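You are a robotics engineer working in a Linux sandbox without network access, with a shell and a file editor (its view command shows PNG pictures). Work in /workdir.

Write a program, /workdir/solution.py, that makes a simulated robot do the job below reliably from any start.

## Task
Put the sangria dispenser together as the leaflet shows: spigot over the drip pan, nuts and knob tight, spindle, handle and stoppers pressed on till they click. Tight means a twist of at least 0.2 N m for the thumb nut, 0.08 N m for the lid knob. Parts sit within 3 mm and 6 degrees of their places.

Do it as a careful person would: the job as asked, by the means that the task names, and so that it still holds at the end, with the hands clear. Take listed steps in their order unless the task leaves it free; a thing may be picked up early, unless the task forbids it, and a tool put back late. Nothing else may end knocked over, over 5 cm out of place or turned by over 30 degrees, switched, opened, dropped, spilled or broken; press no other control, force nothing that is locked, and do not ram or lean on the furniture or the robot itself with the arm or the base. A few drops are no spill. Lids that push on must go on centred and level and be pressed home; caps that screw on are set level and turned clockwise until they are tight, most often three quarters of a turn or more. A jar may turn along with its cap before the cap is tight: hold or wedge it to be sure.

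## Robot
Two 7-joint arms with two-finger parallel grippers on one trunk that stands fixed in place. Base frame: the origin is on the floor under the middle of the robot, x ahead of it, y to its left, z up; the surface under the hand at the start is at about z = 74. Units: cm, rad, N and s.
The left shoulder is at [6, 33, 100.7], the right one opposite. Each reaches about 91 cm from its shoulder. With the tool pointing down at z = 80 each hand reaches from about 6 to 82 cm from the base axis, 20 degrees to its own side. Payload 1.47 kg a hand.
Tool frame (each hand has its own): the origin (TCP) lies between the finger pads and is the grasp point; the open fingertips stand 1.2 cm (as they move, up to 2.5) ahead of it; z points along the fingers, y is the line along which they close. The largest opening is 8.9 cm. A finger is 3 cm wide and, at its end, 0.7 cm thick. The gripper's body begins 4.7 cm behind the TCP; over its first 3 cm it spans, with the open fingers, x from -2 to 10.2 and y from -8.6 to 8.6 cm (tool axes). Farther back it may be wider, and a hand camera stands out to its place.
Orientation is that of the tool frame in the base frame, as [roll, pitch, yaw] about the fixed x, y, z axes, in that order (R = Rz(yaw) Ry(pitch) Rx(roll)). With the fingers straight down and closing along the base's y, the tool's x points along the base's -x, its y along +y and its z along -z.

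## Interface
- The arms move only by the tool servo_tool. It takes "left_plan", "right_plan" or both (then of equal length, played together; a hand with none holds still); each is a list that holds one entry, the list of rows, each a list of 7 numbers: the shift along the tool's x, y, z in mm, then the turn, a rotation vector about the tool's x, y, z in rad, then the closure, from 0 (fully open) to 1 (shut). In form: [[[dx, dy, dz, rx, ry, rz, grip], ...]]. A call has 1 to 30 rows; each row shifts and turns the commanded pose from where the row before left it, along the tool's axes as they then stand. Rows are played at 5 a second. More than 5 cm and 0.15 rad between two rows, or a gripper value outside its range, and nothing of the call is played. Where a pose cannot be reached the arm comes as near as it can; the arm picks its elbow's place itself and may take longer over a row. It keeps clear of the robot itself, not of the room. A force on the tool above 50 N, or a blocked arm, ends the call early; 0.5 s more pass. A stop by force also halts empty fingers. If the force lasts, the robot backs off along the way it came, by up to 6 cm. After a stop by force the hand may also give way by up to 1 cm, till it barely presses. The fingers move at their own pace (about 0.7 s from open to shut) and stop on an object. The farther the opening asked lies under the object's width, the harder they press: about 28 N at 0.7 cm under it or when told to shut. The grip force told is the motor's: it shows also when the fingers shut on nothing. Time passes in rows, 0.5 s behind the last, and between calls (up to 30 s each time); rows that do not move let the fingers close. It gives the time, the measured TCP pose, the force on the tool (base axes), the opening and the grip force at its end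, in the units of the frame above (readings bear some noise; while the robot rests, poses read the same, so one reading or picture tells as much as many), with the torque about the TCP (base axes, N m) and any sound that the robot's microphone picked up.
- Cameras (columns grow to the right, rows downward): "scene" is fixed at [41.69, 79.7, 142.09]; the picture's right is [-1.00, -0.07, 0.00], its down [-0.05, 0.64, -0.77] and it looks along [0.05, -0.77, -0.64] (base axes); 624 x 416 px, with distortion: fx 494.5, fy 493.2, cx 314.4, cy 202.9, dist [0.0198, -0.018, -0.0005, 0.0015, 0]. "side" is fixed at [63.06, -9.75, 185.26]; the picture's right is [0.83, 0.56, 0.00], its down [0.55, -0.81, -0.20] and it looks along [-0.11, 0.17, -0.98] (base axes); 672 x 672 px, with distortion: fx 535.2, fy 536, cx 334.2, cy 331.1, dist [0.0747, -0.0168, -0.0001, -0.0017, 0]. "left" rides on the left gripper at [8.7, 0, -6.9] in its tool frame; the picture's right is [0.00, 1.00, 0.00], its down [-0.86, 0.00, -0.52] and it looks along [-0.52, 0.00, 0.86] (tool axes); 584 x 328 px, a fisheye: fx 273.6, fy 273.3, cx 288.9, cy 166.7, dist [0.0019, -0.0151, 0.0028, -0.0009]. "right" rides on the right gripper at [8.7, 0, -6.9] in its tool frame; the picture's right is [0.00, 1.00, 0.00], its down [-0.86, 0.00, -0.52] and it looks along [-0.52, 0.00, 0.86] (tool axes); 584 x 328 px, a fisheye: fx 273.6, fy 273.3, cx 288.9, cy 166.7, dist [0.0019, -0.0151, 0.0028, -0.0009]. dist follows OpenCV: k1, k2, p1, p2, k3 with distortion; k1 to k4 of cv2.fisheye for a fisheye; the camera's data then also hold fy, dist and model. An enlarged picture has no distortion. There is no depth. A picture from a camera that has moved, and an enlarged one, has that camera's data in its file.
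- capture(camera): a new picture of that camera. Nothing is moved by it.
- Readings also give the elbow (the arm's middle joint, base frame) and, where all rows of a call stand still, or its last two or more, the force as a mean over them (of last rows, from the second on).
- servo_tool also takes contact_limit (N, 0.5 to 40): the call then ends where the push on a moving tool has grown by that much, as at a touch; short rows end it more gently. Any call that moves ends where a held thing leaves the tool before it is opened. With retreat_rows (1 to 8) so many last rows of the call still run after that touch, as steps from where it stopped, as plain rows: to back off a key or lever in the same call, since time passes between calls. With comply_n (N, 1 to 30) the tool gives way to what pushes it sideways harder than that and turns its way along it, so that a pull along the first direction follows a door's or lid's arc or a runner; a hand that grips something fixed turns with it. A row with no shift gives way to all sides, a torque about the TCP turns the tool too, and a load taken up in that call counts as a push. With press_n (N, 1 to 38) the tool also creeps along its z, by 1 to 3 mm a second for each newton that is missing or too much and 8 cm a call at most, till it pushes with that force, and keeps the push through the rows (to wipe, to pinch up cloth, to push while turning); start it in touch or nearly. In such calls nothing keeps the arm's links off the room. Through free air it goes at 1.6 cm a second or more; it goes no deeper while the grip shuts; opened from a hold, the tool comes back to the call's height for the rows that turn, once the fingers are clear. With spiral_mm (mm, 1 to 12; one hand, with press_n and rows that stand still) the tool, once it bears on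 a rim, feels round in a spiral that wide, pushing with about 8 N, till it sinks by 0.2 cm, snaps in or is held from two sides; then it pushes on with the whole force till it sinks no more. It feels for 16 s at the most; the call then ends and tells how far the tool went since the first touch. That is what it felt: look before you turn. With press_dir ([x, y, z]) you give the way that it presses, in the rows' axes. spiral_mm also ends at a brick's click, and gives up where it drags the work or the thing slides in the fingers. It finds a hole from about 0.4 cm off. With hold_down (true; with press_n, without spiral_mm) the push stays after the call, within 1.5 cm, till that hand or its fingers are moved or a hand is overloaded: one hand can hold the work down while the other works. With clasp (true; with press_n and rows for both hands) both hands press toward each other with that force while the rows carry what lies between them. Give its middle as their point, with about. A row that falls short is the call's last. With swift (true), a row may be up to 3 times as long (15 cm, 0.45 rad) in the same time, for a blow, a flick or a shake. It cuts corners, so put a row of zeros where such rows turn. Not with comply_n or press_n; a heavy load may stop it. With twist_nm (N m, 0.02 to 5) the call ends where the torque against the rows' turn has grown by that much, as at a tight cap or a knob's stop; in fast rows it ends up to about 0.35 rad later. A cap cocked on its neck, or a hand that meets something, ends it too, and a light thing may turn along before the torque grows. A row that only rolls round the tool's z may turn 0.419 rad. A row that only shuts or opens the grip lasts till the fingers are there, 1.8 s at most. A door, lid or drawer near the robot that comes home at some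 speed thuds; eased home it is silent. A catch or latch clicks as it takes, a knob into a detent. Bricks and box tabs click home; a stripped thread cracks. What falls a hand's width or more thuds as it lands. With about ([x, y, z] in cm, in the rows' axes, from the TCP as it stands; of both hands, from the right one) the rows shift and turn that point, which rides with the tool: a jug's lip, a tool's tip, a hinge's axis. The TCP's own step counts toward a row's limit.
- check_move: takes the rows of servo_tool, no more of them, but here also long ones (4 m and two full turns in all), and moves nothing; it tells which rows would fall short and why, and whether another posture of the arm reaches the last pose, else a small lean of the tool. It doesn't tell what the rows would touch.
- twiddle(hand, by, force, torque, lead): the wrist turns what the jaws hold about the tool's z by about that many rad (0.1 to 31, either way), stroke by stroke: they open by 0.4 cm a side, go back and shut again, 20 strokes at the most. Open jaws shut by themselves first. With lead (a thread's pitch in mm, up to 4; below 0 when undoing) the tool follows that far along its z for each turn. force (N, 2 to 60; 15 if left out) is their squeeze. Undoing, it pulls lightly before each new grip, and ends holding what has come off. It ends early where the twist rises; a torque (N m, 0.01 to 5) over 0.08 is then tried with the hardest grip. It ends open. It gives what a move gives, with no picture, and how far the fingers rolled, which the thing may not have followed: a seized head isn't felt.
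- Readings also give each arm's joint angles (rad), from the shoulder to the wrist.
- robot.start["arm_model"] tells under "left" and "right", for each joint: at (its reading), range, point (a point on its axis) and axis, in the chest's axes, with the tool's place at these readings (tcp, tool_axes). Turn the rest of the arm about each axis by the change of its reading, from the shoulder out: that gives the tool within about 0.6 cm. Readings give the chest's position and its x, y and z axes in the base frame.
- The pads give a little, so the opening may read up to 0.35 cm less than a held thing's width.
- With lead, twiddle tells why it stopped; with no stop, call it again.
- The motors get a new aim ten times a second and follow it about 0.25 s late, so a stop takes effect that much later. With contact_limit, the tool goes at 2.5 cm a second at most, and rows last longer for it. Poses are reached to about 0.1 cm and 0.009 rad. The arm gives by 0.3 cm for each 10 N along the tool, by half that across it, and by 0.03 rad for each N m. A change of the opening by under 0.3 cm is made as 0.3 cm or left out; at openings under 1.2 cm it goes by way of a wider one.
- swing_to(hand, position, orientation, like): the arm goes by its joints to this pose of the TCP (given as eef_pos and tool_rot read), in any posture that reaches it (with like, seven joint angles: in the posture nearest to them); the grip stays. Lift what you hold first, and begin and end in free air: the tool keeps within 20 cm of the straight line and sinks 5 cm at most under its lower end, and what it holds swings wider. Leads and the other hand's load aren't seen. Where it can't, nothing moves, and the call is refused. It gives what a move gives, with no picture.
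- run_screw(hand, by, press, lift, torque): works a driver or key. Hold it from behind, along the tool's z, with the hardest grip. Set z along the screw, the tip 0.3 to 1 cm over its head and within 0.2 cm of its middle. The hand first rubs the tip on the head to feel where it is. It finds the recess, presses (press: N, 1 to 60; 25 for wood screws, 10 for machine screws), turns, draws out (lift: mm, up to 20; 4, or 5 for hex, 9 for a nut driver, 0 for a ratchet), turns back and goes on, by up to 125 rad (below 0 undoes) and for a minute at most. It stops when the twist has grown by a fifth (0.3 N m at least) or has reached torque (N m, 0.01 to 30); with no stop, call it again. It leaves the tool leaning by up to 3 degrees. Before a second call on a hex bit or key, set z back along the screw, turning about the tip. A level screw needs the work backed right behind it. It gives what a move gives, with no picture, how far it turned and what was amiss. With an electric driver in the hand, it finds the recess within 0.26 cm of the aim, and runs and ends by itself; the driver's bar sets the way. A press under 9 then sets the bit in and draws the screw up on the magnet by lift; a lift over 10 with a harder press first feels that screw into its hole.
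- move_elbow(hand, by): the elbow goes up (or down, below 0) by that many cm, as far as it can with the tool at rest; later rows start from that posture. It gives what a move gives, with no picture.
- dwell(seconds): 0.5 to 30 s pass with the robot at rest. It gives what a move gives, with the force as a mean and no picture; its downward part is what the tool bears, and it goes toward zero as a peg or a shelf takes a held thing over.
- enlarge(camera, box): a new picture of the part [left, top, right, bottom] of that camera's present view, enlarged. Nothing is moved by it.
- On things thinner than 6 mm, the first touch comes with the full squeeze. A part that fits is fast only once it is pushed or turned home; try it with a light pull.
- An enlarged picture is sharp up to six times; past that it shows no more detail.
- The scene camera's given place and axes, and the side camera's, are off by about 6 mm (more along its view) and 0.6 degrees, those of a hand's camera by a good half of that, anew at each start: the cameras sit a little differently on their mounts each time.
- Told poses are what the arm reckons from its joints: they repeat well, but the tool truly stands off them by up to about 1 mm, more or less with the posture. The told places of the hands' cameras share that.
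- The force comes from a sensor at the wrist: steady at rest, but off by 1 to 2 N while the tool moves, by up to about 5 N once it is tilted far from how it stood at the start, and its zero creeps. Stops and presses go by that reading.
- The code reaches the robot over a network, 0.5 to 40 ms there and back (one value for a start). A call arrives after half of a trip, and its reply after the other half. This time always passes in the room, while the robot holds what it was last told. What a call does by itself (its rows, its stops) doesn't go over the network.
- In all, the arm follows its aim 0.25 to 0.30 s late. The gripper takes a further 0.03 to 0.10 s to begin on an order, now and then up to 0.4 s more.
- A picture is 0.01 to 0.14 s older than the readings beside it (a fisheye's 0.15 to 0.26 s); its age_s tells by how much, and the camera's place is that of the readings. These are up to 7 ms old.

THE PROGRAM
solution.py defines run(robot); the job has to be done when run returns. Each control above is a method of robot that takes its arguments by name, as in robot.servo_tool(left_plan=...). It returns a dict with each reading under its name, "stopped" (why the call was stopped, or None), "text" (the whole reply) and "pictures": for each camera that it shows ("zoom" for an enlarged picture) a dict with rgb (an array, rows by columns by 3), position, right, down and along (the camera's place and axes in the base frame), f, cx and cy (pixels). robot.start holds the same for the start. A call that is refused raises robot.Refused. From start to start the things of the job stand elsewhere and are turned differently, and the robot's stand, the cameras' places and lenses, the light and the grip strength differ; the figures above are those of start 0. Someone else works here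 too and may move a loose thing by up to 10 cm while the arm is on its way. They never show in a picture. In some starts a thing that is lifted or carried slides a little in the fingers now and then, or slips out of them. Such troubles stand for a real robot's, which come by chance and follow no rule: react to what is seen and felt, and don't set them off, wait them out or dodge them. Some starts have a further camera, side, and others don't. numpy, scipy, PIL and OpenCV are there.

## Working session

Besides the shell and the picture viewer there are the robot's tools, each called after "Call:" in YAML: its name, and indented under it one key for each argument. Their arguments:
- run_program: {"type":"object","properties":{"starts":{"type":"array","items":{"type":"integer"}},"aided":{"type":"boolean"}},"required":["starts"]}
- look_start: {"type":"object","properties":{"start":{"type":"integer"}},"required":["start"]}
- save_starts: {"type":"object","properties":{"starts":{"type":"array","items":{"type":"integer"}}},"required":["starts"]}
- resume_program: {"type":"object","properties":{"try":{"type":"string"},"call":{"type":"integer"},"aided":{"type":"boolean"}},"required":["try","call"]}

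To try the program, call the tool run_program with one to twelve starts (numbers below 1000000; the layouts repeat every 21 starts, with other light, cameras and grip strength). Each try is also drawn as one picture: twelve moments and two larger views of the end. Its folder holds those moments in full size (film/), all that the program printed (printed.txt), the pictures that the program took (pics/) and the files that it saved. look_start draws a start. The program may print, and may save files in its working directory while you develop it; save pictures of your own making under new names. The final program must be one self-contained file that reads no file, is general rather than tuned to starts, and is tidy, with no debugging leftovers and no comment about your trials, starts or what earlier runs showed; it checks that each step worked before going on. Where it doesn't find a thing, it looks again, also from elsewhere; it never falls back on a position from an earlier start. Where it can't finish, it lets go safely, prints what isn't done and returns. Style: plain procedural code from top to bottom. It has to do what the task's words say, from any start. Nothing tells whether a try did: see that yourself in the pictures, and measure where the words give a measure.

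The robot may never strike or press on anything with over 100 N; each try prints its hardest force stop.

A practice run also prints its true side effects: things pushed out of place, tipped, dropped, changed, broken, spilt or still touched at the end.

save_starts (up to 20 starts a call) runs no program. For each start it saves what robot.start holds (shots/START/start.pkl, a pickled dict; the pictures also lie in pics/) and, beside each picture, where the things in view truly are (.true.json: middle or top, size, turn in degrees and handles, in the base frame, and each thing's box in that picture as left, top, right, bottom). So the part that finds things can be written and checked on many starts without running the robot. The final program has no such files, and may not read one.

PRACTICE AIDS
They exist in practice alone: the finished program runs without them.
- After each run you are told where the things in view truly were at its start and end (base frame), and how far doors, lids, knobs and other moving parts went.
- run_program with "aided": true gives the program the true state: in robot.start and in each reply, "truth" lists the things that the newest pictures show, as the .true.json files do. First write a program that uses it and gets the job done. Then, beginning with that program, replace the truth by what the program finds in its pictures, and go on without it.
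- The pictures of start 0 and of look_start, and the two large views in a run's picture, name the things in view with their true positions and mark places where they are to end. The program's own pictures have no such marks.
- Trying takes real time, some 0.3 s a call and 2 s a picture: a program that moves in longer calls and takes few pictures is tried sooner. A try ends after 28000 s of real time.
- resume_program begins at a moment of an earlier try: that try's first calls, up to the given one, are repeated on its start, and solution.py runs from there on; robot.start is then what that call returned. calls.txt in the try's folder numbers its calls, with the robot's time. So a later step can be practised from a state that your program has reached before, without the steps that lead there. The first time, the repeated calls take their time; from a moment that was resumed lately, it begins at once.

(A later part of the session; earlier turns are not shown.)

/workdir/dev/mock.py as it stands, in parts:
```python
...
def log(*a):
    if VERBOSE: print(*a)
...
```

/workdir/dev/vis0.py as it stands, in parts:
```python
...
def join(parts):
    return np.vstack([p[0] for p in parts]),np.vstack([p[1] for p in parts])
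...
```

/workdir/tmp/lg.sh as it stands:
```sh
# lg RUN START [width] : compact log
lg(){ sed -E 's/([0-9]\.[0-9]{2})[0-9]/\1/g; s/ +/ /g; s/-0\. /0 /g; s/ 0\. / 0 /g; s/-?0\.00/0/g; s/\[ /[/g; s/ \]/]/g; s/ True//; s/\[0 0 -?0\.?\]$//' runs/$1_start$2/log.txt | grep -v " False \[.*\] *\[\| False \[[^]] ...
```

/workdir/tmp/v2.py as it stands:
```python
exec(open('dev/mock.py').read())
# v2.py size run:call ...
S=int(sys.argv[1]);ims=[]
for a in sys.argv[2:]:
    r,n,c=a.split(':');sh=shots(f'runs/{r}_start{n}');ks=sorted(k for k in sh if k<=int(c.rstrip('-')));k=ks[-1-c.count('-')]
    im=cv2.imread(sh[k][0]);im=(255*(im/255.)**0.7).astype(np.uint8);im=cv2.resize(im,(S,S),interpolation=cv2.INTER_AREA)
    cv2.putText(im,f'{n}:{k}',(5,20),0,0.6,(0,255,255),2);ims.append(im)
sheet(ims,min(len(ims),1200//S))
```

Call:
run_program:
  starts: [41,42,43,44,45,46,47,48,49,50]

```text
start 41: the program ran to its end; ended at 1527 s after 978 calls; force stops 0; side effects: none; picture: runs/025_start41/film.png
truly, at the start (base frame, cm): dispenser base middle [50.7, -7.6, 81.1], turned -89.0 degrees; wooden leg middle [57.0, 27.0, 78.7], turned -130.0 degrees; wooden leg middle [33.7, 28.6, 78.7], turned -65.0 degrees; wooden leg middle [66.2, 27.7, 78.7], turned 112.0 degrees; wooden leg middle [71.7, 28.0, 78.7], turned 20.0 degrees; wooden shelf middle [42.9, 11.4, 74.7], turned -90.0 degrees; drip pan middle [42.0, -25.9, 74.8], turned -94.0 degrees; drip grate middle [50.3, -34.5, 74.8], turned -89.0 degrees; dispenser jar middle [65.3, 15.0, 82.0], turned -94.0 degrees; ice tube middle [65.3, -28.2, 80.1], turned -92.0 degrees; fruit basket middle [63.5, -42.3, 80.1], turned 9.0 degrees; wooden lid middle [78.0, -23.3, 75.5], turned -156.0 degrees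; thumb nut middle [60.0, -34.8, 74.7], turned 110.0 degrees; thumb nut middle [33.5, -48.0, 74.7], turned -48.0 degrees; thumb nut middle [58.1, -29.5, 74.7], turned 79.0 degrees; thumb nut middle [38.2, -36.9, 74.7], turned 137.0 degrees
truly, at the end (base frame, cm): dispenser base middle [50.7, -7.6, 81.1], turned -90.0 degrees; wooden leg middle [61.1, -1.0, 80.5], turned -158.0 degrees; wooden leg middle [61.1, -14.2, 80.5], turned -110.0 degrees; wooden leg middle [47.8, -1.0, 80.5], turned 8.0 degrees; wooden leg middle [47.9, -14.2, 80.5], turned -62.0 degrees; wooden shelf middle [54.5, -7.7, 86.0], turned -180.0 degrees; drip pan middle [42.7, -7.6, 76.1], turned 90.0 degrees; drip grate middle [42.6, -7.6, 76.5], turned 90.0 degrees; dispenser jar middle [51.8, -7.7, 93.9], turned -90.0 degrees; ice tube middle [54.7, -4.9, 93.3], turned -2.0 degrees; fruit basket middle [54.7, -10.5, 93.3], turned 115.0 degrees; wooden lid middle [54.6, -7.7, 102.6], turned -147.0 degrees; thumb nut middle [47.9, -14.3, 87.4], turned -138.0 degrees; thumb nut middle [61.0, -1.0, 87.4], turned -25.0 degrees; thumb nut middle [47.8, -1.1, 87.4], turned -139.0 degrees; thumb nut middle [61.1, -14.2, 87.4], turned 174.0 degrees
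The dispenser is assembled.

start 42: the program ran to its end; ended at 1877 s after 1315 calls; force stops 0; side effects: none; picture: runs/025_start42/film.png
truly, at the start (base frame, cm): dispenser base middle [52.7, 0.8, 81.1], turned -90.0 degrees; wooden leg middle [40.8, 40.4, 78.7], turned 0.0 degrees; wooden leg middle [58.3, 35.0, 78.7], turned -16.0 degrees; wooden leg middle [52.0, 38.6, 78.7], turned 151.0 degrees; wooden leg middle [40.7, 34.6, 78.7], turned 6.0 degrees; wooden shelf middle [43.6, 19.5, 74.7], turned -89.0 degrees; drip pan middle [34.5, -13.6, 74.8], turned -87.0 degrees; drip grate middle [51.8, -26.2, 74.8], turned 89.0 degrees; dispenser jar middle [66.3, 20.7, 82.0], turned 176.0 degrees; ice tube middle [68.8, -27.2, 80.1], turned 48.0 degrees; fruit basket middle [57.8, -39.0, 80.1], turned 8.0 degrees; wooden lid middle [77.0, -13.5, 75.5], turned -74.0 degrees; thumb nut middle [63.2, -15.3, 74.7], turned 114.0 degrees; thumb nut middle [33.2, -37.3, 74.7], turned -61.0 degrees; thumb nut middle [43.2, -29.0, 74.7], turned 165.0 degrees; thumb nut middle [59.0, -29.6, 74.7], turned 29.0 degrees
truly, at the end (base frame, cm): dispenser base middle [52.8, 0.8, 81.1], turned -90.0 degrees; wooden leg middle [49.9, -5.8, 80.5], turned -120.0 degrees; wooden leg middle [63.1, -5.7, 80.5], turned -46.0 degrees; wooden leg middle [63.1, 7.3, 80.5], turned 85.0 degrees; wooden leg middle [49.9, 7.4, 80.5], turned -24.0 degrees; wooden shelf middle [56.5, 0.8, 86.0], turned -90.0 degrees; drip pan middle [44.6, 0.7, 76.1], turned 90.0 degrees; drip grate middle [44.6, 0.7, 76.5], turned -90.0 degrees; dispenser jar middle [53.8, 0.7, 93.9], turned -90.0 degrees; ice tube middle [56.6, 3.4, 93.3], turned 141.0 degrees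; fruit basket middle [56.7, -2.0, 93.3], turned 92.0 degrees; wooden lid middle [56.7, 0.8, 102.6], turned -62.0 degrees; thumb nut middle [63.1, -5.8, 87.4], turned 74.0 degrees; thumb nut middle [49.9, 7.4, 87.4], turned -23.0 degrees; thumb nut middle [63.1, 7.4, 87.4], turned -178.0 degrees; thumb nut middle [49.9, -5.8, 87.4], turned 77.0 degrees
The dispenser is assembled.

start 43: the program ran to its end; ended at 2917 s after 1912 calls; force stops 0; side effects: none; picture: runs/025_start43/film.png
truly, at the start (base frame, cm): dispenser base middle [58.7, 5.6, 81.1], turned -87.0 degrees; wooden leg middle [47.6, 44.6, 78.7], turned -100.0 degrees; wooden leg middle [36.8, 15.1, 78.7], turned 110.0 degrees; wooden leg middle [64.0, 43.1, 78.7], turned 117.0 degrees; wooden leg middle [75.1, 43.3, 78.7], turned -45.0 degrees; wooden shelf middle [48.9, 30.7, 74.7], turned -7.0 degrees; drip pan middle [44.5, -11.9, 74.8], turned -98.0 degrees; drip grate middle [55.5, -11.4, 74.8], turned -150.0 degrees; dispenser jar middle [71.2, 29.6, 82.0], turned -90.0 degrees; ice tube middle [50.1, -26.5, 80.1], turned 154.0 degrees; fruit basket middle [82.7, -24.8, 80.1], turned 28.0 degrees; wooden lid middle [89.2, -10.6, 75.5], turned 101.0 degrees; thumb nut middle [42.5, 4.8, 74.7], turned -99.0 degrees; thumb nut middle [38.8, -30.2, 74.7], turned 58.0 degrees; thumb nut middle [70.8, -18.8, 74.7], turned -63.0 degrees; thumb nut middle [73.1, -13.1, 74.7], turned 89.0 degrees
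truly, at the end (base frame, cm): dispenser base middle [54.5, 5.3, 81.1], turned -89.0 degrees; wooden leg middle [51.8, -1.3, 80.5], turned -160.0 degrees; wooden leg middle [65.0, -1.1, 80.5], turned 82.0 degrees; wooden leg middle [64.8, 12.1, 80.5], turned 69.0 degrees; wooden leg middle [51.6, 11.8, 80.5], turned -119.0 degrees; wooden shelf middle [58.3, 5.4, 86.0], turned 2.0 degrees; drip pan middle [46.5, 5.1, 76.1], turned 91.0 degrees; drip grate middle [46.4, 5.1, 76.5], turned -89.0 degrees; dispenser jar middle [55.4, 5.4, 93.9], turned -91.0 degrees; ice tube middle [58.3, 8.1, 93.3], turned 120.0 degrees; fruit basket middle [58.2, 2.6, 93.3], turned -1.0 degrees; wooden lid middle [58.2, 5.4, 102.6], turned 44.0 degrees; thumb nut middle [51.6, 11.9, 87.4], turned 72.0 degrees; thumb nut middle [64.8, 12.1, 87.4], turned 83.0 degrees; thumb nut middle [65.0, -1.1, 87.4], turned -89.0 degrees; thumb nut middle [51.8, -1.3, 87.4], turned 84.0 degrees
The dispenser is assembled.

start 44: the program ran to its end; ended at 1524 s after 898 calls; force stops 0; side effects: none; picture: runs/025_start44/film.png
truly, at the start (base frame, cm): dispenser base middle [62.8, -4.2, 81.1], turned -90.0 degrees; wooden leg middle [55.3, 34.3, 78.7], turned -43.0 degrees; wooden leg middle [72.4, 32.4, 78.7], turned 68.0 degrees; wooden leg middle [42.5, 27.5, 78.7], turned 90.0 degrees; wooden leg middle [55.6, 28.3, 78.7], turned 99.0 degrees; wooden shelf middle [53.5, 15.6, 74.7], turned -89.0 degrees; drip pan middle [45.7, -16.6, 74.8], turned 88.0 degrees; drip grate middle [80.2, 0.7, 74.8], turned 77.0 degrees; dispenser jar middle [75.6, 20.2, 82.0], turned -71.0 degrees; ice tube middle [55.4, -18.7, 80.1], turned 160.0 degrees; fruit basket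 middle [54.4, -34.7, 80.1], turned 67.0 degrees; wooden lid middle [89.8, -27.4, 75.5], turned 12.0 degrees; thumb nut middle [45.0, -25.4, 74.7], turned -104.0 degrees; thumb nut middle [65.2, -22.4, 74.7], turned -144.0 degrees; thumb nut middle [75.8, -19.6, 74.7], turned -162.0 degrees; thumb nut middle [44.0, -35.0, 74.7], turned 112.0 degrees
truly, at the end (base frame, cm): dispenser base middle [54.0, -7.0, 81.1], turned -100.0 degrees; wooden leg middle [50.1, -13.0, 80.5], turned -98.0 degrees; wooden leg middle [63.0, -15.3, 80.5], turned 44.0 degrees; wooden leg middle [65.3, -2.2, 80.5], turned 66.0 degrees; wooden leg middle [52.3, 0.0, 80.5], turned 121.0 degrees; wooden shelf middle [57.7, -7.7, 86.0], turned -100.0 degrees; drip pan middle [60.9, -29.5, 74.8], turned 0.0 degrees; drip grate middle [80.2, 0.7, 74.8], turned 77.0 degrees; dispenser jar middle [75.6, 20.2, 82.0], turned -71.0 degrees; ice tube middle [55.4, -18.7, 80.1], turned 160.0 degrees; fruit basket middle [54.4, -34.7, 80.1], turned 67.0 degrees; wooden lid middle [89.8, -27.4, 75.5], turned 12.0 degrees; thumb nut middle [65.3, -2.2, 87.9], turned 110.0 degrees; thumb nut middle [65.2, -22.4, 74.7], turned -144.0 degrees; thumb nut middle [75.8, -19.6, 74.7], turned -162.0 degrees; thumb nut middle [44.3, -35.3, 74.7], turned 105.0 degrees
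Stopped: the nut is not to be found. Not done: nut, nut, nut, nut, grate, pan, jar, spindle, handle, ice tube, basket, blue stopper, red stopper, knob, lid.

start 45: the program ran to its end; ended at 2533 s after 1841 calls; force stops 0; side effects: none; picture: runs/025_start45/film.png
truly, at the start (base frame, cm): dispenser base middle [48.4, 5.6, 81.1], turned 92.0 degrees; wooden leg middle [31.6, 25.2, 78.7], turned 50.0 degrees; wooden leg middle [72.7, 42.8, 78.7], turned 79.0 degrees; wooden leg middle [42.7, 41.4, 78.7], turned 138.0 degrees; wooden leg middle [60.4, 44.2, 78.7], turned -85.0 degrees; wooden shelf middle [43.5, 26.8, 74.7], turned -90.0 degrees; drip pan middle [34.9, -19.2, 74.8], turned -108.0 degrees; drip grate middle [45.3, -18.7, 74.8], turned 117.0 degrees; dispenser jar middle [63.2, 26.5, 82.0], turned 92.0 degrees; ice tube middle [72.2, -18.5, 80.1], turned -78.0 degrees; fruit basket middle [65.9, -24.9, 80.1], turned -177.0 degrees; wooden lid middle [73.2, -6.3, 75.5], turned -75.0 degrees; thumb nut middle [32.5, 5.8, 74.7], turned 109.0 degrees; thumb nut middle [36.5, -28.6, 74.7], turned 136.0 degrees; thumb nut middle [54.2, -21.0, 74.7], turned -117.0 degrees; thumb nut middle [43.0, -8.6, 74.7], turned -38.0 degrees
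truly, at the end (base frame, cm): dispenser base middle [48.3, 5.6, 81.1], turned 92.0 degrees; wooden leg middle [38.2, -1.3, 80.5], turned 35.0 degrees; wooden leg middle [37.8, 11.8, 80.5], turned 6.0 degrees; wooden leg middle [51.0, 12.3, 80.5], turned 96.0 degrees; wooden leg middle [51.3, -1.0, 80.5], turned -143.0 degrees; wooden shelf middle [44.6, 5.4, 86.0], turned -179.0 degrees; drip pan middle [56.4, 5.7, 76.1], turned -88.0 degrees; drip grate middle [56.5, 5.7, 76.5], turned 92.0 degrees; dispenser jar middle [47.4, 5.0, 93.9], turned 83.0 degrees; ice tube middle [44.3, 2.6, 93.3], turned -9.0 degrees; fruit basket middle [44.9, 8.2, 93.3], turned -108.0 degrees; wooden lid middle [44.5, 5.4, 102.6], turned -87.0 degrees; thumb nut middle [37.8, 11.9, 87.4], turned 70.0 degrees; thumb nut middle [51.4, -1.0, 87.4], turned 158.0 degrees; thumb nut middle [51.0, 12.2, 87.4], turned -123.0 degrees; thumb nut middle [38.2, -1.3, 87.4], turned -61.0 degrees
The dispenser is assembled.

start 46: the program ran to its end; ended at 1734 s after 1131 calls; force stops 0; side effects: none; picture: runs/025_start46/film.png
truly, at the start (base frame, cm): dispenser base middle [53.0, -5.2, 81.1], turned -89.0 degrees; wooden leg middle [49.4, 31.9, 78.7], turned 166.0 degrees; wooden leg middle [41.0, 31.0, 78.7], turned -96.0 degrees; wooden leg middle [35.8, 33.8, 78.7], turned 162.0 degrees; wooden leg middle [61.7, 31.3, 78.7], turned 30.0 degrees; wooden shelf middle [46.5, 14.9, 74.7], turned -92.0 degrees; drip pan middle [62.3, -24.6, 74.8], turned -21.0 degrees; drip grate middle [35.2, -5.2, 74.8], turned -80.0 degrees; dispenser jar middle [68.6, 15.3, 82.0], turned -6.0 degrees; ice tube middle [78.1, -35.6, 80.1], turned 9.0 degrees; fruit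 basket middle [42.5, -37.9, 80.1], turned -38.0 degrees; wooden lid middle [77.8, -22.7, 75.5], turned -72.0 degrees; thumb nut middle [37.0, -24.5, 74.7], turned -71.0 degrees; thumb nut middle [50.4, -23.9, 74.7], turned -91.0 degrees; thumb nut middle [42.7, -22.5, 74.7], turned 22.0 degrees; thumb nut middle [38.9, -30.5, 74.7], turned -147.0 degrees
truly, at the end (base frame, cm): dispenser base middle [52.9, -5.2, 81.1], turned -89.0 degrees; wooden leg middle [63.1, 1.6, 80.5], turned 136.0 degrees; wooden leg middle [50.2, -11.9, 80.5], turned -124.0 degrees; wooden leg middle [50.0, 1.4, 80.5], turned 133.0 degrees; wooden leg middle [63.4, -11.5, 80.5], turned -14.0 degrees; wooden shelf middle [56.7, -5.1, 86.0], turned -178.0 degrees; drip pan middle [44.8, -5.5, 76.1], turned 91.0 degrees; drip grate middle [44.8, -5.5, 76.5], turned -89.0 degrees; dispenser jar middle [53.9, -5.1, 93.9], turned -89.0 degrees; ice tube middle [56.7, -2.3, 93.3], turned -80.0 degrees; fruit basket middle [56.9, -7.8, 93.3], turned 67.0 degrees; wooden lid middle [56.8, -5.1, 102.6], turned -62.0 degrees; thumb nut middle [50.3, -11.9, 87.4], turned -33.0 degrees; thumb nut middle [63.5, -11.5, 87.4], turned -111.0 degrees; thumb nut middle [63.1, 1.7, 87.4], turned -29.0 degrees; thumb nut middle [49.9, 1.3, 87.4], turned 162.0 degrees
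The dispenser is assembled.

start 47: the program ran to its end; ended at 1754 s after 1169 calls; force stops 0; side effects: none; picture: runs/025_start47/film.png
truly, at the start (base frame, cm): dispenser base middle [51.9, -12.8, 81.1], turned -85.0 degrees; wooden leg middle [33.9, -8.5, 78.7], turned -73.0 degrees; wooden leg middle [55.8, 24.5, 78.7], turned 81.0 degrees; wooden leg middle [61.6, 20.8, 78.7], turned 166.0 degrees; wooden leg middle [33.7, 25.0, 78.7], turned 105.0 degrees; wooden shelf middle [46.0, 12.2, 74.7], turned 176.0 degrees; drip pan middle [35.7, -35.6, 74.8], turned -166.0 degrees; drip grate middle [47.4, -30.8, 74.8], turned -88.0 degrees; dispenser jar middle [66.9, 5.7, 82.0], turned -91.0 degrees; ice tube middle [57.6, -44.7, 80.1], turned 162.0 degrees; fruit basket middle [57.7, -29.9, 80.1], turned -76.0 degrees; wooden lid middle [83.1, -32.1, 75.5], turned -94.0 degrees; thumb nut middle [72.5, -36.6, 74.7], turned 91.0 degrees; thumb nut middle [41.4, -46.6, 74.7], turned 84.0 degrees; thumb nut middle [38.1, -26.5, 74.7], turned -52.0 degrees; thumb nut middle [46.9, -44.4, 74.7], turned -84.0 degrees
truly, at the end (base frame, cm): dispenser base middle [44.5, -12.6, 81.1], turned -85.0 degrees; wooden leg middle [55.3, -18.3, 80.5], turned -99.0 degrees; wooden leg middle [41.0, -6.4, 80.5], turned 39.0 degrees; wooden leg middle [54.1, -5.1, 80.5], turned 142.0 degrees; wooden leg middle [42.3, -19.4, 80.5], turned 67.0 degrees; wooden shelf middle [48.2, -12.3, 86.0], turned 96.0 degrees; drip pan middle [36.4, -13.4, 76.1], turned -85.0 degrees; drip grate middle [36.3, -13.4, 76.5], turned 96.0 degrees; dispenser jar middle [45.3, -12.7, 93.9], turned -85.0 degrees; ice tube middle [48.0, -9.5, 93.3], turned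 -87.0 degrees; fruit basket middle [48.5, -15.1, 93.3], turned 20.0 degrees; wooden lid middle [48.2, -12.4, 102.6], turned 26.0 degrees; thumb nut middle [55.4, -18.2, 87.4], turned 89.0 degrees; thumb nut middle [54.1, -5.1, 87.4], turned 112.0 degrees; thumb nut middle [41.0, -6.3, 87.4], turned -55.0 degrees; thumb nut middle [42.2, -19.5, 87.4], turned -40.0 degrees
The dispenser is assembled.

start 48: the program ran to its end; ended at 1629 s after 1040 calls; force stops 0; side effects: none; picture: runs/025_start48/film.png
truly, at the start (base frame, cm): dispenser base middle [55.9, 2.3, 81.1], turned -89.0 degrees; wooden leg middle [37.6, 9.2, 78.7], turned 88.0 degrees; wooden leg middle [53.4, 37.6, 78.7], turned -133.0 degrees; wooden leg middle [46.1, 35.5, 78.7], turned -137.0 degrees; wooden leg middle [72.7, 34.2, 78.7], turned 167.0 degrees; wooden shelf middle [45.5, 21.4, 74.7], turned -90.0 degrees; drip pan middle [40.9, -14.1, 74.8], turned -99.0 degrees; drip grate middle [50.1, -16.0, 74.8], turned -82.0 degrees; dispenser jar middle [68.8, 21.6, 82.0], turned 90.0 degrees; ice tube middle [55.9, -29.2, 80.1], turned -151.0 degrees; fruit basket middle [86.5, -26.0, 80.1], turned -158.0 degrees; wooden lid middle [77.7, -13.6, 75.5], turned -103.0 degrees; thumb nut middle [45.3, -26.8, 74.7], turned 102.0 degrees; thumb nut middle [44.9, -32.9, 74.7], turned 81.0 degrees; thumb nut middle [65.2, -23.0, 74.7], turned 92.0 degrees; thumb nut middle [56.4, -9.8, 74.7], turned 18.0 degrees
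truly, at the end (base frame, cm): dispenser base middle [55.9, 2.2, 81.1], turned -89.0 degrees; wooden leg middle [66.4, -4.2, 80.5], turned 47.0 degrees; wooden leg middle [66.2, 9.0, 80.5], turned -174.0 degrees; wooden leg middle [53.1, -4.4, 80.5], turned -174.0 degrees; wooden leg middle [52.9, 8.7, 80.5], turned 97.0 degrees; wooden shelf middle [59.8, 2.2, 86.0], turned -89.0 degrees; drip pan middle [47.8, 2.0, 76.1], turned 91.0 degrees; drip grate middle [47.7, 2.0, 76.5], turned 91.0 degrees; dispenser jar middle [57.0, 2.2, 93.9], turned -91.0 degrees; ice tube middle [59.9, 4.9, 93.3], turned -152.0 degrees; fruit basket middle [59.8, -0.5, 93.3], turned 26.0 degrees; wooden lid middle [60.0, 2.1, 102.6], turned -93.0 degrees; thumb nut middle [66.2, 9.0, 87.4], turned 109.0 degrees; thumb nut middle [53.2, -4.4, 87.4], turned 121.0 degrees; thumb nut middle [66.4, -4.2, 87.4], turned 86.0 degrees; thumb nut middle [53.0, 8.8, 87.4], turned -155.0 degrees
The dispenser is assembled.

start 49: the program ran to its end; ended at 1670 s after 1096 calls; force stops 0; side effects: none; picture: runs/025_start49/film.png
truly, at the start (base frame, cm): dispenser base middle [57.7, 0.8, 81.1], turned -90.0 degrees; wooden leg middle [71.7, 37.7, 78.7], turned 48.0 degrees; wooden leg middle [39.4, 34.7, 78.7], turned -126.0 degrees; wooden leg middle [45.4, 37.7, 78.7], turned -60.0 degrees; wooden leg middle [53.3, 35.9, 78.7], turned -167.0 degrees; wooden shelf middle [48.5, 21.8, 74.7], turned -90.0 degrees; drip pan middle [40.6, -16.2, 74.8], turned 54.0 degrees; drip grate middle [50.4, -20.5, 74.8], turned -97.0 degrees; dispenser jar middle [68.0, 24.7, 82.0], turned 91.0 degrees; ice tube middle [62.9, -32.9, 80.1], turned 174.0 degrees;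 fruit basket middle [64.7, -26.4, 80.1], turned 172.0 degrees; wooden lid middle [85.3, -18.4, 75.5], turned 121.0 degrees; thumb nut middle [40.3, 3.0, 74.7], turned -19.0 degrees; thumb nut middle [62.7, -19.0, 74.7], turned -124.0 degrees; thumb nut middle [54.9, -30.0, 74.7], turned 159.0 degrees; thumb nut middle [40.4, -7.0, 74.7], turned -58.0 degrees
truly, at the end (base frame, cm): dispenser base middle [55.4, 0.4, 81.1], turned -90.0 degrees; wooden leg middle [65.8, -6.2, 80.5], turned 79.0 degrees; wooden leg middle [52.6, 7.0, 80.5], turned -156.0 degrees; wooden leg middle [52.5, -6.2, 80.5], turned -102.0 degrees; wooden leg middle [65.7, 7.0, 80.5], turned 165.0 degrees; wooden shelf middle [59.2, 0.3, 86.0], turned -90.0 degrees; drip pan middle [47.3, 0.5, 76.1], turned -90.0 degrees; drip grate middle [47.2, 0.5, 76.5], turned 90.0 degrees; dispenser jar middle [56.4, 0.3, 93.9], turned -91.0 degrees; ice tube middle [59.4, 3.0, 93.3], turned -153.0 degrees; fruit basket middle [59.3, -2.5, 93.3], turned -96.0 degrees; wooden lid middle [59.2, 0.2, 102.6], turned 86.0 degrees; thumb nut middle [65.7, -6.2, 87.4], turned -21.0 degrees; thumb nut middle [52.6, 7.0, 87.4], turned 110.0 degrees; thumb nut middle [52.5, -6.2, 87.4], turned -133.0 degrees; thumb nut middle [65.8, 7.0, 87.4], turned -66.0 degrees
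The dispenser is assembled.

start 50: the program ran to its end; ended at 1485 s after 985 calls; force stops 0; side effects: none; picture: runs/025_start50/film.png
truly, at the start (base frame, cm): dispenser base middle [54.6, -3.1, 81.1], turned -92.0 degrees; wooden leg middle [33.6, 30.1, 78.7], turned -91.0 degrees; wooden leg middle [53.5, 33.0, 78.7], turned -49.0 degrees; wooden leg middle [35.0, -1.5, 78.7], turned 12.0 degrees; wooden leg middle [72.8, 28.9, 78.7], turned -16.0 degrees; wooden shelf middle [44.9, 16.6, 74.7], turned -85.0 degrees; drip pan middle [37.7, -20.7, 74.8], turned 24.0 degrees; drip grate middle [51.6, -24.3, 74.8], turned -83.0 degrees; dispenser jar middle [66.9, 16.5, 82.0], turned -82.0 degrees; ice tube middle [66.6, -30.8, 80.1], turned 165.0 degrees; fruit basket middle [63.2, -19.9, 80.1], turned -120.0 degrees; wooden lid middle [82.8, -20.4, 75.5], turned 136.0 degrees; thumb nut middle [41.7, -33.9, 74.7], turned 144.0 degrees; thumb nut middle [30.9, -43.2, 74.7], turned 149.0 degrees; thumb nut middle [64.9, -42.5, 74.7], turned -114.0 degrees; thumb nut middle [35.4, -30.8, 74.7], turned 9.0 degrees
truly, at the end (base frame, cm): dispenser base middle [54.6, -3.1, 81.1], turned -92.0 degrees; wooden leg middle [51.9, 3.6, 80.5], turned -108.0 degrees; wooden leg middle [65.2, 3.2, 80.5], turned -81.0 degrees; wooden leg middle [64.8, -10.0, 80.5], turned -5.0 degrees; wooden leg middle [51.6, -9.7, 80.5], turned -179.0 degrees; wooden shelf middle [58.4, -3.3, 86.0], turned -91.0 degrees; drip pan middle [46.5, -2.9, 76.1], turned -92.0 degrees; drip grate middle [46.4, -2.8, 76.5], turned -92.0 degrees; dispenser jar middle [55.6, -3.3, 93.9], turned -90.0 degrees; ice tube middle [58.5, -0.5, 93.3], turned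 -105.0 degrees; fruit basket middle [58.4, -6.0, 93.3], turned -45.0 degrees; wooden lid middle [58.4, -3.3, 102.6], turned 46.0 degrees; thumb nut middle [51.9, 3.6, 87.4], turned 166.0 degrees; thumb nut middle [51.6, -9.6, 87.4], turned -174.0 degrees; thumb nut middle [64.8, -10.0, 87.4], turned -78.0 degrees; thumb nut middle [65.1, 3.2, 87.4], turned 14.0 degrees
The dispenser is assembled.
```

```bash
cd /workdir; for n in 41 42 43 44 45 46 47 48 49 50; do echo "== $n: $(grep TROUBLE runs/025_start$n/log.txt | sed 's/ TROUBLE the//' | tr '\n' ';' | cut -c1-900)"; done
```

```text
== 41: 348/208 fingers missed the shelf;
== 42: 333/195 shelf slipped out of the fingers;1281/893 spindle does not go into its place;
== 43: 465/291 nut slipped out of the fingers;955/592 nut slipped out of the fingers;1120/697 nut slipped out of the fingers;1165/728 nut slipped out of the fingers;1213/762 base is not where it was;1971/1249 fingers missed the pan;2075/1323 jar slipped out of the fingers;2361/1529 ice tube slipped out of the fingers;2728/1776 lid slipped out of the fingers;
== 44: 523/336 nut does not get tight;534/343 base is not where it was;782/448 nut does not go into its place;973/523 nut does not go into its place;1017/557 nut is not where it was;1072/586 nut is not where it was;1231/698 nut is not to be found;1360/785 nut is not to be found;1521/897 nut is not to be found;
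== 45: 894/537 fingers missed the grate;1005/627 fingers missed the pan;1320/888 spindle does not go into its place;1541/1077 spindle does not go into its place;1766/1272 spindle does not go into its place;1990/1465 spindle does not go into its place;
== 46: 1052/682 grate does not go into its place;
== 47: 1448/970 fingers missed the blue stopper;
== 48: 992/633 jar slipped out of the fingers;
== 49: 1407/931 lid is not where it was;1470/968 lid slipped out of the fingers;1473/970 TROUBLE a swing was stopped: stopped (right hand): the held thing left the tool; the commanded pose is now the measured one;
== 50: 
```

```bash
cd /workdir; . tmp/lg.sh; lg 025 44 200 | grep -v "match\|found" | awk '/STEP 6/{p=1} p' | head -60
```

```text
412/269 STEP 6 nut cpu 85 16:44:59
412/269 JOB nut -> base left cost 0.68 tilt 0 lean 0 [45.03 -25.48 74.] [64.05 2.14 86.7]
419/274 refit nut 0.49 [0.05 0.02 0] 
428/280 take nut left False 2.8 2.75 [0.03 -0.06 0.01]
434/285 refit nut 0.63 [-0.10 0.09 -0.16] [0. 0 0.]
434/285 slid [0.01 0.05 -0.04] sight [-0.61 0.34 -0.70]
434/286 refit base 0.47 [0.09 -0.02 0] [0 0. -0.01]
[-0.01 -0.01 1.36][-0.01 0.06 1.33][0 0.09 1.32]
457/296 refit nut 0.55 [-0.2 0.10 -0.07] [0 0. -0.]
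457/296 refit nut 0.70 [-0.08 0.03 -0.06] [0.01 0.04 0]
457/296 slid [-0.01 0 -0.02] sight [-0.61 0.34 -0.71]
457/297 refit base 0.45 [0 0.01 0] 
[-0.04 0.03 1.28][-0.12 0.06 1.29][0.04 -0.03 1.23]
480/310 refit nut 0.58 [-0.13 0.06 0] [0. 0 0.]
480/310 refit nut 0.71 [-0.05 0.03 -0.04] [0.02 0.04 0]
480/310 slid [-0.01 -0.01 -0.01] sight [-0.58 0.33 -0.74]
480/311 refit base 0.45 [0.01 0.03 0] 
[-0.04 0.05 1.33][-0.13 0.09 0.49]
497/320 stroke 2.79 False 2.79 [-0.28 0.12 0.20] [-6.2 3.6 2.4] [0. 0.28 0.05] 2.72
510/327 stroke 5.20 False 7.99 [-0.02 0.02 -0.23] [2. 1.8 6.] [-0.03 0.14 0.05] 2.72
521/334 stroke 5.20 False 13.19 [0.19 -0.32 -3.43] [0.6 -0.1 0.1] [0. 0.1 0.01] 0.0
523/336 TROUBLE the nut does not get tight
534/343 TROUBLE the base is not where it was
549/354 search base 0 [([54.0, -7.0, 74.0], np.float64(1.0), 0.31, 0.41), ([54.3, -5.4, 74.0], np.float64(1.0), 0.22, 0.3), ([54.0, -7.0, 74.0], np.float64(1.0), 0.2, 0.26), ([54.6, -3.8, 74.0], np.fl
570/365 confirm base [54.01 -7.01 74.] [0. 0 1.]
583/371 refit base 0.70 [-0.05 0 0] 
583/371 refit leg 0.53 [0. 0 0.07] 
583/371 check leg 0.53 0.07 0
594/378 refit base 0.71 [0.12 -0.03 0] [0. 0 0.]
594/378 refit leg 0.65 [0. 0 0.14] 
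594/378 check leg 0.65 0.14 0
604/385 refit base 0.75 [-0.05 0 0] [0. 0 0]
604/385 refit leg 0.52 [0 0 0.09] 
604/385 check leg 0.52 0.09 0
614/392 refit base 0.73 [0.06 -0.05 0] 
614/392 refit leg 0.60 [0. 0 0.17] 
614/392 check leg 0.60 0.17 0
624/399 refit base 0.78 [-0.02 0.06 0] 
624/399 refit shelf 0.70 [0 0 0.04] [0 0. 0]
624/399 check shelf 0.70 0.04 0
624/399 JOB nut -> base right cost 0.98 tilt 0 lean 0 [43.99 -34.99 74.] [65.39 -2.30 86.7]
633/404 refit nut 0.54 [0.13 0.01 0] 
639/407 take nut right False 2.76 2.75 
646/412 refit nut 0.61 [-0.15 0 -0.06] [0. 0 0.]
646/412 slid [0 -0.05 0.08] sight [-0.64 -0.24 -0.72]
646/413 refit base 0.67 [-0.01 0.03 0] 
[0.01 0 2.12][0.02 -0.16 1.98][-0.05 -0.33 1.97]
692/425 refit nut 0.59 [-0.24 -0.02 -0.05] 
692/425 refit nut 0.70 [-0.04 -0.02 -0.03] [-0.01 0.03 0]
692/425 slid [-0.05 0.08 0.07] sight [-0.65 -0.24 -0.71]
692/426 refit base 0.63 [0 -0.01 0] 
[0.07 0.01 2.05][0.20 0 2.02][0.24 0.04 2.01]
736/436 refit nut 0.58 [-0.16 -0.07 -0.13] 
736/436 refit nut 0.68 [-0.04 -0.01 -0.02] [0 0.03 0]
736/436 slid [0 -0.03 -0.04] sight [-0.63 -0.23 -0.73]
736/437 refit base 0.64 [0 0 0] 
[0.02 0.07 1.99][0.08 0.09 1.93][0.12 0.32 1.95]
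782/448 TROUBLE the nut does not go into its place
788/452 refit nut 0.61 [0 0.05 -0.08] [0 0. -0.]
788/452 refit nut 0.71 [-0.08 0.05 -0.07] [0.02 0.03 0]
```

```bash
cd /workdir; . tmp/lg.sh; lg 025 44 200 | grep "JOB\|base\b" | awk '/STEP 6/{exit} {print}' | head -24; awk '$1>=311 && $1<=336' runs/025_start44/trace.txt | cut -c1-260
```

```text
135/65 STEP 0 base cpu 67 16:37:00
135/65 JOB pan -> None right cost 4.78 tilt 0 lean 0.25 [45.72 -16.45 74.] [60.78 -29.50 74.]
172/91 JOB spindle -> None left cost 4.04 tilt 0 lean 0.30 [47.45 2.72 74.72] [49.78 -18.30 74.72]
201/113 JOB base -> None right cost 0.29 tilt None lean 0 [62.78 -4.21 74.] [53.08 -4.21 74.]
210/120 refit base 0.77 [-0.07 -0.07 0] 
217/124 take base right False 1.32 1.30 [0 0.03 -0.01]
225/130 refit base 0.77 [-0.06 0.01 0] 
225/130 JOB leg -> base left cost 0.82 tilt 0 lean 0 [42.55 27.55 74.] [64.13 1.94 75.8]
252/147 refit base 0.80 [0.05 0.05 0] 
268/158 refit base 0.71 [0.01 -0.02 0] 
268/158 JOB leg -> base left cost 1.06 tilt 0 lean 0.25 [72.56 32.44 74.] [64.02 -11.20 75.8]
289/175 refit base 0.73 [0.01 0.02 0] 
308/188 refit base 0.74 [-0.02 0 0] 
308/188 JOB leg -> base left cost 0.77 tilt 0 lean 0 [55.72 28.31 74.] [50.98 2.17 75.8]
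330/205 refit base 0.85 [0.03 0 0] 
345/214 refit base 0.83 [0.02 -0.01 0] 
345/214 JOB leg -> base left cost 0.74 tilt 0 lean 0 [55.42 34.29 74.] [50.86 -11.04 75.8]
364/227 refit base 0.79 [0 0 0] 
381/238 refit base 0.73 [0.04 0.04 0] 
381/238 JOB shelf -> base left cost 0.48 tilt 0 lean 0 [53.63 15.59 74.] [57.59 -4.48 85.3]
398/255 refit base 0.70 [-0.18 0.05 0] [0 0 0.01]
412/269 refit base 0.75 [0.01 -0.02 0] 
412/269 JOB nut -> base left cost 0.68 tilt 0 lean 0 [45.03 -25.48 74.] [64.05 2.14 86.7]
434/286 refit base 0.47 [0.09 -0.02 0] [0 0. -0.01]
311 480.5 enlar l 0 {'box': [138, 28, 438, 328]} e[64.21, 1.93, 93.48] t[-3.136, -0.056, -0.538] w[0.9, 0.6, -0.2] t[-0.11, 0.15, 0.01] w2.72 | 
312 481.7 servo l 1  e[64.26, 1.96, 93.53] t[-3.135, -0.105, -0.546] w[1.3, 0.6, -0.3] t[-0.1, 0.19, 0.0] w2.72 | 
313 483.2 servo l 5 {'contact_limit': 5.0} e[64.34, 1.98, 91.74] t[-3.135, -0.105, -0.546] w[1.0, 0.4, -0.3] t[-0.06, 0.15, 0.01] w2.72 | 
314 483.9 servo l 1  e[64.24, 1.93, 91.88] t[-3.135, -0.105, -0.548] w[0.7, 0.3, 0.0] t[-0.04, 0.11, 0.01] w2.72 | 
315 484.6 servo l 1  e[64.34, 1.94, 91.82] t[-3.135, -0.105, -0.546] w[0.9, 0.2, -0.1] t[-0.03, 0.14, 0.02] w2.72 | 
316 485.4 servo l 1  e[64.32, 1.93, 91.8] t[-3.135, -0.105, -0.546] w[1.1, 0.6, -0.3] t[-0.09, 0.18, 0.02] w2.72 | 
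317 488.0 servo l 15 {'contact_limit': 5.0} e[64.25, 2.0, 90.94] t[-3.135, -0.103, -0.546] w[0.4, 0.8, 0.3] t[-0.05, 0.19, 0.0] w2.72 | stopped in row 11 (left hand): the force on the tool changed by as much as was asked; the commanded pose now lies on the row
318 494.0 servo l 3 {'spiral_mm': 4, 'press_n': 8, 'press_dir': [-0.10281797541510768, 0.0065576662619638675, 0.994678571672646]} e[64.15, 2.05, 90.1] t[-3.138, -0.108, -0.546] w[1.7, -0.1, 0.6] t[-0.01, 0.16, 0.01] w2.68 | the left tool went since the first t
319 495.1 servo l 3 {'contact_limit': 5.0} e[64.15, 2.06, 90.1] t[-3.138, -0.108, -0.546] w[-0.6, 1.3, 4.4] t[-0.01, 0.23, 0.02] w2.68 | 
320 497.2 servo l 7 {'twist_nm': 0.3, 'press_n': 5.0, 'press_dir': [-0.10779017041000748, 0.0035717139083722253, 0.9941672505281686]} e[63.87, 2.18, 89.84] t[-3.108, 0.094, 2.941] w[-6.2, 3.6, 2.4] t[0.0, 0.28, 0.05] w2.72 | 
321 498.6 servo l 1  e[63.87, 2.18, 89.83] t[-3.108, 0.096, 2.941] w[1.0, -0.2, 0.0] t[0.03, 0.15, 0.03] w3.6 | 
322 501.9 servo l 14  e[64.16, 2.19, 89.73] t[3.086, 0.091, 2.056] w[1.0, 0.3, 0.1] t[-0.02, 0.16, 0.01] w3.6 | 
323 502.6 servo l 1  e[63.74, 2.18, 89.65] t[3.086, 0.091, 2.051] w[0.9, 0.5, 0.2] t[-0.07, 0.13, 0.01] w3.6 | 
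324 503.3 servo l 1  e[63.75, 2.17, 89.64] t[3.086, 0.091, 2.049] w[1.1, 0.4, -0.1] t[-0.06, 0.17, 0.02] w3.6 | 
325 504.0 servo l 1  e[63.84, 2.31, 89.65] t[3.086, 0.091, 2.049] w[1.2, 0.8, 0.0] t[-0.12, 0.18, 0.0] w3.6 | 
326 505.1 servo l 1  e[63.92, 2.35, 89.65] t[3.084, 0.091, 2.051] w[3.3, 1.1, 0.2] t[-0.06, 0.11, 0.01] w2.8 | 
327 509.5 servo l 13 {'twist_nm': 0.3, 'press_n': 5.0, 'press_dir': [0.09087445682575973, -0.057322654403924596, 0.9942112181969742]} e[63.99, 2.14, 89.4] t[-3.084, 0.098, 3.14] w[2.0, 1.8, 6.0] t[-0.03, 0.14, 0.05] w2.72 | 
328 510.9 servo l 1  e[63.98, 2.14, 89.39] t[-3.084, 0.098, 3.14] w[1.0, 0.5, 0.4] t[-0.06, 0.16, 0.0] w3.6 | 
329 514.0 servo l 13  e[63.84, 2.98, 88.55] t[3.086, 0.079, 2.056] w[-1.4, 8.1, 0.3] t[0.2, 0.21, -0.14] w3.6 | 
330 514.7 servo l 1  e[63.9, 2.2, 89.45] t[3.08, 0.084, 2.065] w[1.0, 6.6, -2.3] t[0.15, 0.08, -0.04] w3.6 | 
331 515.4 servo l 1  e[63.68, 1.54, 90.06] t[3.082, 0.094, 2.049] w[0.6, 0.3, 0.3] t[-0.05, 0.09, 0.01] w3.6 | 
332 516.1 servo l 1  e[63.75, 2.01, 89.86] t[3.082, 0.094, 2.049] w[1.2, 0.7, 0.3] t[-0.11, 0.16, -0.02] w3.6 | 
333 517.2 servo l 1  e[63.76, 2.03, 89.81] t[3.082, 0.094, 2.049] w[0.7, 0.5, 0.0] t[-0.08, 0.1, 0.0] w0.0 | 
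334 520.8 servo l 13 {'twist_nm': 0.3, 'press_n': 5.0, 'press_dir': [0.09386163047913668, -0.059294457258781824, 0.993817972096593]} e[64.19, 1.81, 86.2] t[-3.084, 0.099, 3.137] w[0.6, -0.1, 0.1] t[0.0, 0.1, 0.01] w0.0 | 
335 521.7 servo l 1  e[64.19, 1.86, 86.22] t[-3.084, 0.099, 3.138] w[1.3, 1.0, 0.2] t[-0.05, 0.16, 0.01] w1.0 | 
336 522.9 servo l 3  e[63.42, 2.29, 94.24] t[-3.082, 0.099, 3.138] w[0.8, 0.2, 0.4] t[-0.03, 0.14, 0.0] w1.0 | 
```

```bash
cd /workdir; cat > tmp/j2.py <<'E'
import sys,re,glob
run,kind=sys.argv[1],sys.argv[2]
def vec(s): return [float(x) for x in s.split()]
for d in sorted(glob.glob(f'runs/{run}_start*')):
    out=[];on=False
    for l in open(d+'/log.txt'):
        t=l.split()
        if len(t)<3: continue
        if t[1]=='JOB':
            on=l.split('JOB ')[1].startswith(kind) and '-> None' not in l
            if on: out.append('\n   '+t[0].split('/')[1]+' L'+l.split('lean ')[1][:4])
        if not on: continue
        b=[vec(x) for x in re.findall(r'\[([^\]\[a-z\(,]*)\]',l)]
        if t[1]=='refit' and ' True ' in l and l.split('refit ')[1].startswith(kind) and max(map(abs,b[1][:2]))>0.015: out.append('rot%.2f'%(b[1][0]**2+b[1][1]**2)**.5)
        if t[1]=='slid': out.append('|sl%.2f'%b[0][2])
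        if t[1]=='sink': out.append('%.2f'%b[0][2])
        if t[1]=='stroke': out.append('s' if t[3]=='False' else 'S')
        if t[1]=='TROUBLE': out.append('T:'+' '.join(t[3:7]))
        if t[1]=='check': out.append('ck'+' '.join(x[:4] for x in t[-3:]))
    print(d[-2:],' '.join(out).replace('\n   ',' ## ') if len(sys.argv)>3 else ' '.join(out))
E
python tmp/j2.py 025 nut 1 | sed 's/s s s s s s s/7s/g; s/ L0.00//g'; python tmp/v2.py 400 025_44:285 2>&1 | tail -1
```

```text
41  ## 260 |sl0.10 1.48 0.79 7s s S S  ## 344 |sl0.16 0.92 7s s S S  ## 422 |sl0.09 0.80 7s S S  ## 490 |sl0.06 0.82 7s S S
42  ## 246 |sl0.11 1.60 0.79 7s s S S  ## 350 |sl0.06 0.78 7s s S S  ## 425 |sl0.08 0.83 7s S S  ## 499 rot0.03 |sl0.08 0.80 7s s S S
43  ## 280 T:nut slipped out of  ## 719 T:nut slipped out of  ## 748 |sl0.06 T:base is not where |sl0.07 0.11 ck0.79 0.06 0.00 ck0.52 0.03 0.00 ck0.65 0.10 0.00 ck0.66 0.15 0.00 ck0.87 -0.0 0.01  ## 845 |sl0.01 1.42 0.71 7s s S S  ## 921 |sl-0.07 1.35 0.56 7s s S S  ## 1001 |sl0.04 1.46 0.75 7s S S  ## 1097 |sl0.06 1.07 7s S S
44  ## 269 |sl-0.05 1.36 1.33 1.32 rot0.05 |sl-0.03 1.28 1.29 1.23 rot0.05 |sl-0.01 1.34 0.49 s s s T:nut does not get T:base is not where ck0.53 0.07 0.00 ck0.65 0.14 0.00 ck0.52 0.09 0.00 ck0.60 0.17 0.00 ck0.70 0.04 0.00  ## 399 |sl0.09 2.13 1.99 1.98 rot0.03 |sl0.07 2.06 2.03 2.02 rot0.04 |sl-0.05 1.99 1.94 1.96 T:nut does not go rot0.04 |sl-0.15 -0.15  ## 475 |sl0.04 2.08 2.03 1.99 rot0.03 |sl-0.02 1.97 1.95 1.92 rot0.04 |sl-0.07 1.88 1.84 1.82 T:nut does not go rot0.04 |sl-0.17 -0.28  ## 552 T:nut is not where
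45  ## 191 |sl0.14 0.87 7s S S  ## 263 |sl0.05 0.74 7s s S S  ## 339 |sl0.05 0.83 7s S S  ## 441 rot0.04 |sl-0.04 1.38 0.65 7s S S
46  ## 217 |sl0.07 0.80 7s s S S  ## 296 |sl0.06 0.80 7s s S S  ## 377 |sl-0.03 0.70 7s s S S  ## 455 |sl0.12 0.86 7s S S
47  ## 278 |sl0.13 0.84 7s S S  ## 351 |sl0.09 0.83 7s S S  ## 425 |sl0.14 0.92 7s S S  ## 499 |sl-0.00 1.38 0.68 7s S S
48  ## 208 |sl-0.02 1.34 0.70 7s s S S  ## 287 |sl0.00 1.44 0.71 7s s S S  ## 372 |sl-0.10 1.39 0.63 7s S S  ## 466 |sl-0.06 1.40 0.68 7s s S S
49  ## 278 |sl-0.20 1.63 0.75 7s s S S  ## 357 rot0.03 |sl-0.07 1.44 0.63 7s s S S  ## 445 |sl0.08 1.47 0.77 7s S S  ## 525 |sl0.10 0.83 7s s S S
50  ## 207 |sl0.15 0.85 7s s S S  ## 283 |sl0.17 0.89 7s s S S  ## 362 |sl0.01 0.74 7s s S S  ## 432 |sl0.04 1.49 0.76 7s S S
ValueError: not enough values to unpack (expected 3, got 2)
```

```bash
cd /workdir; awk '$1>=286 && $1<=318' runs/025_start44/trace.txt | grep "spiral\|contact" | sed -E 's/\{.*\}//' | cut -c1-420; cat tmp/v2.py | head -20
```

```text
288 436.2 servo l 5  e[64.25, 1.89, 91.77] t[3.141, -0.009, -0.536] w[0.8, 0.2, -0.5] t[-0.04, 0.12, 0.04] w2.76 | 
289 438.8 servo l 15  e[64.23, 1.9, 90.92] t[3.141, -0.007, -0.536] w[0.5, 1.1, -0.2] t[-0.06, 0.16, 0.03] w2.76 | stopped in row 10 (left hand): the force on the tool changed by as much as was asked; the commanded pose now lies on the row's line, as far along as t
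290 445.4 servo l 3  e[64.14, 1.97, 90.89] t[-3.131, -0.035, -0.55] w[0.4, 0.3, 0.8] t[-0.05, 0.14, 0.02] w2.72 | the left tool went since the first touch: [-0.1, 0.06, -0.03] stopped in row 3 (left hand): it sank and bears again, or is held from two sides; the commanded pose is now the measured one
291 447.0 servo l 9  e[64.15, 1.99, 90.89] t[-3.131, -0.033, -0.55] w[0.8, 0.2, 0.5] t[-0.01, 0.17, 0.02] w2.72 | stopped in row 5 (left hand): the force on the tool changed by as much as was asked; the commanded pose now lies on the row's line, as far along as th
292 453.1 servo l 3  e[64.11, 2.05, 90.88] t[-3.127, -0.055, -0.548] w[1.2, 0.1, 1.2] t[-0.04, 0.15, 0.01] w2.72 | the left tool went since the first touch: [-0.06, 0.05, 0.0] stopped in row 3 (left hand): it sank and bears again, or is held from two sides; the commanded pose is now the measured one
293 454.6 servo l 9  e[64.11, 2.05, 90.88] t[-3.127, -0.055, -0.548] w[1.4, -0.3, 0.8] t[0.0, 0.13, 0.03] w2.72 | stopped in row 5 (left hand): the force on the tool changed by as much as was asked; the commanded pose now lies on the row's line, as far along as th
299 459.9 servo l 5  e[64.2, 1.94, 91.73] t[-3.138, -0.054, -0.541] w[0.3, 0.5, -0.5] t[-0.08, 0.05, 0.02] w2.72 | 
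303 464.8 servo l 15  e[64.21, 1.98, 90.87] t[-3.138, -0.054, -0.541] w[0.6, 0.6, -0.2] t[-0.08, 0.13, 0.01] w2.72 | stopped in row 11 (left hand): the force on the tool changed by as much as was asked; the commanded pose now lies on the row's line, as far along as t
304 469.4 servo l 3  e[64.06, 2.04, 90.88] t[-3.133, -0.077, -0.545] w[1.1, 1.0, 0.3] t[-0.14, 0.14, 0.01] w2.72 | the left tool went since the first touch: [-0.15, 0.09, 0.01] stopped in row 3 (left hand): it sank and bears again, or is held from two sides; the commanded pose is now the measured one
305 470.9 servo l 9  e[64.06, 2.04, 90.88] t[-3.133, -0.077, -0.545] w[1.4, 0.6, 0.6] t[-0.07, 0.21, 0.01] w2.72 | stopped in row 5 (left hand): the force on the tool changed by as much as was asked; the commanded pose now lies on the row's line, as far along as th
306 476.6 servo l 3  e[64.24, 1.95, 90.82] t[-3.138, -0.072, -0.546] w[1.1, 1.1, 0.4] t[-0.13, 0.16, 0.01] w2.72 | the left tool went since the first touch: [0.17, -0.09, -0.05] stopped in row 3 (left hand): it sank and bears again, or is held from two sides; the commanded pose is now the measured one
307 478.0 servo l 8  e[64.25, 1.94, 90.82] t[-3.136, -0.072, -0.546] w[0.6, 0.7, 0.3] t[-0.1, 0.09, 0.0] w2.72 | stopped in row 5 (left hand): the force on the tool changed by as much as was asked; the commanded pose now lies on the row's line, as far along as th
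313 483.2 servo l 5  e[64.34, 1.98, 91.74] t[-3.135, -0.105, -0.546] w[1.0, 0.4, -0.3] t[-0.06, 0.15, 0.01] w2.72 | 
317 488.0 servo l 15  e[64.25, 2.0, 90.94] t[-3.135, -0.103, -0.546] w[0.4, 0.8, 0.3] t[-0.05, 0.19, 0.0] w2.72 | stopped in row 11 (left hand): the force on the tool changed by as much as was asked; the commanded pose now lies on the row's line, as far along as t
318 494.0 servo l 3  e[64.15, 2.05, 90.1] t[-3.138, -0.108, -0.546] w[1.7, -0.1, 0.6] t[-0.01, 0.16, 0.01] w2.68 | the left tool went since the first touch: [-0.13, 0.07, -0.83] stopped in row 3 (left hand): it sank and bears again, or is held from two sides; the commanded pose is now the measured one
exec(open('dev/mock.py').read())
# v2.py size run:call ...
S=int(sys.argv[1]);ims=[]
for a in sys.argv[2:]:
    r,n,c=a.split(':');sh=shots(f'runs/{r}_start{n}');ks=sorted(k for k in sh if k<=int(c.rstrip('-')));k=ks[-1-c.count('-')]
    im=cv2.imread(sh[k][0]);im=(255*(im/255.)**0.7).astype(np.uint8);im=cv2.resize(im,(S,S),interpolation=cv2.INTER_AREA)
    cv2.putText(im,f'{n}:{k}',(5,20),0,0.6,(0,255,255),2);ims.append(im)
sheet(ims,min(len(ims),1200//S))
```

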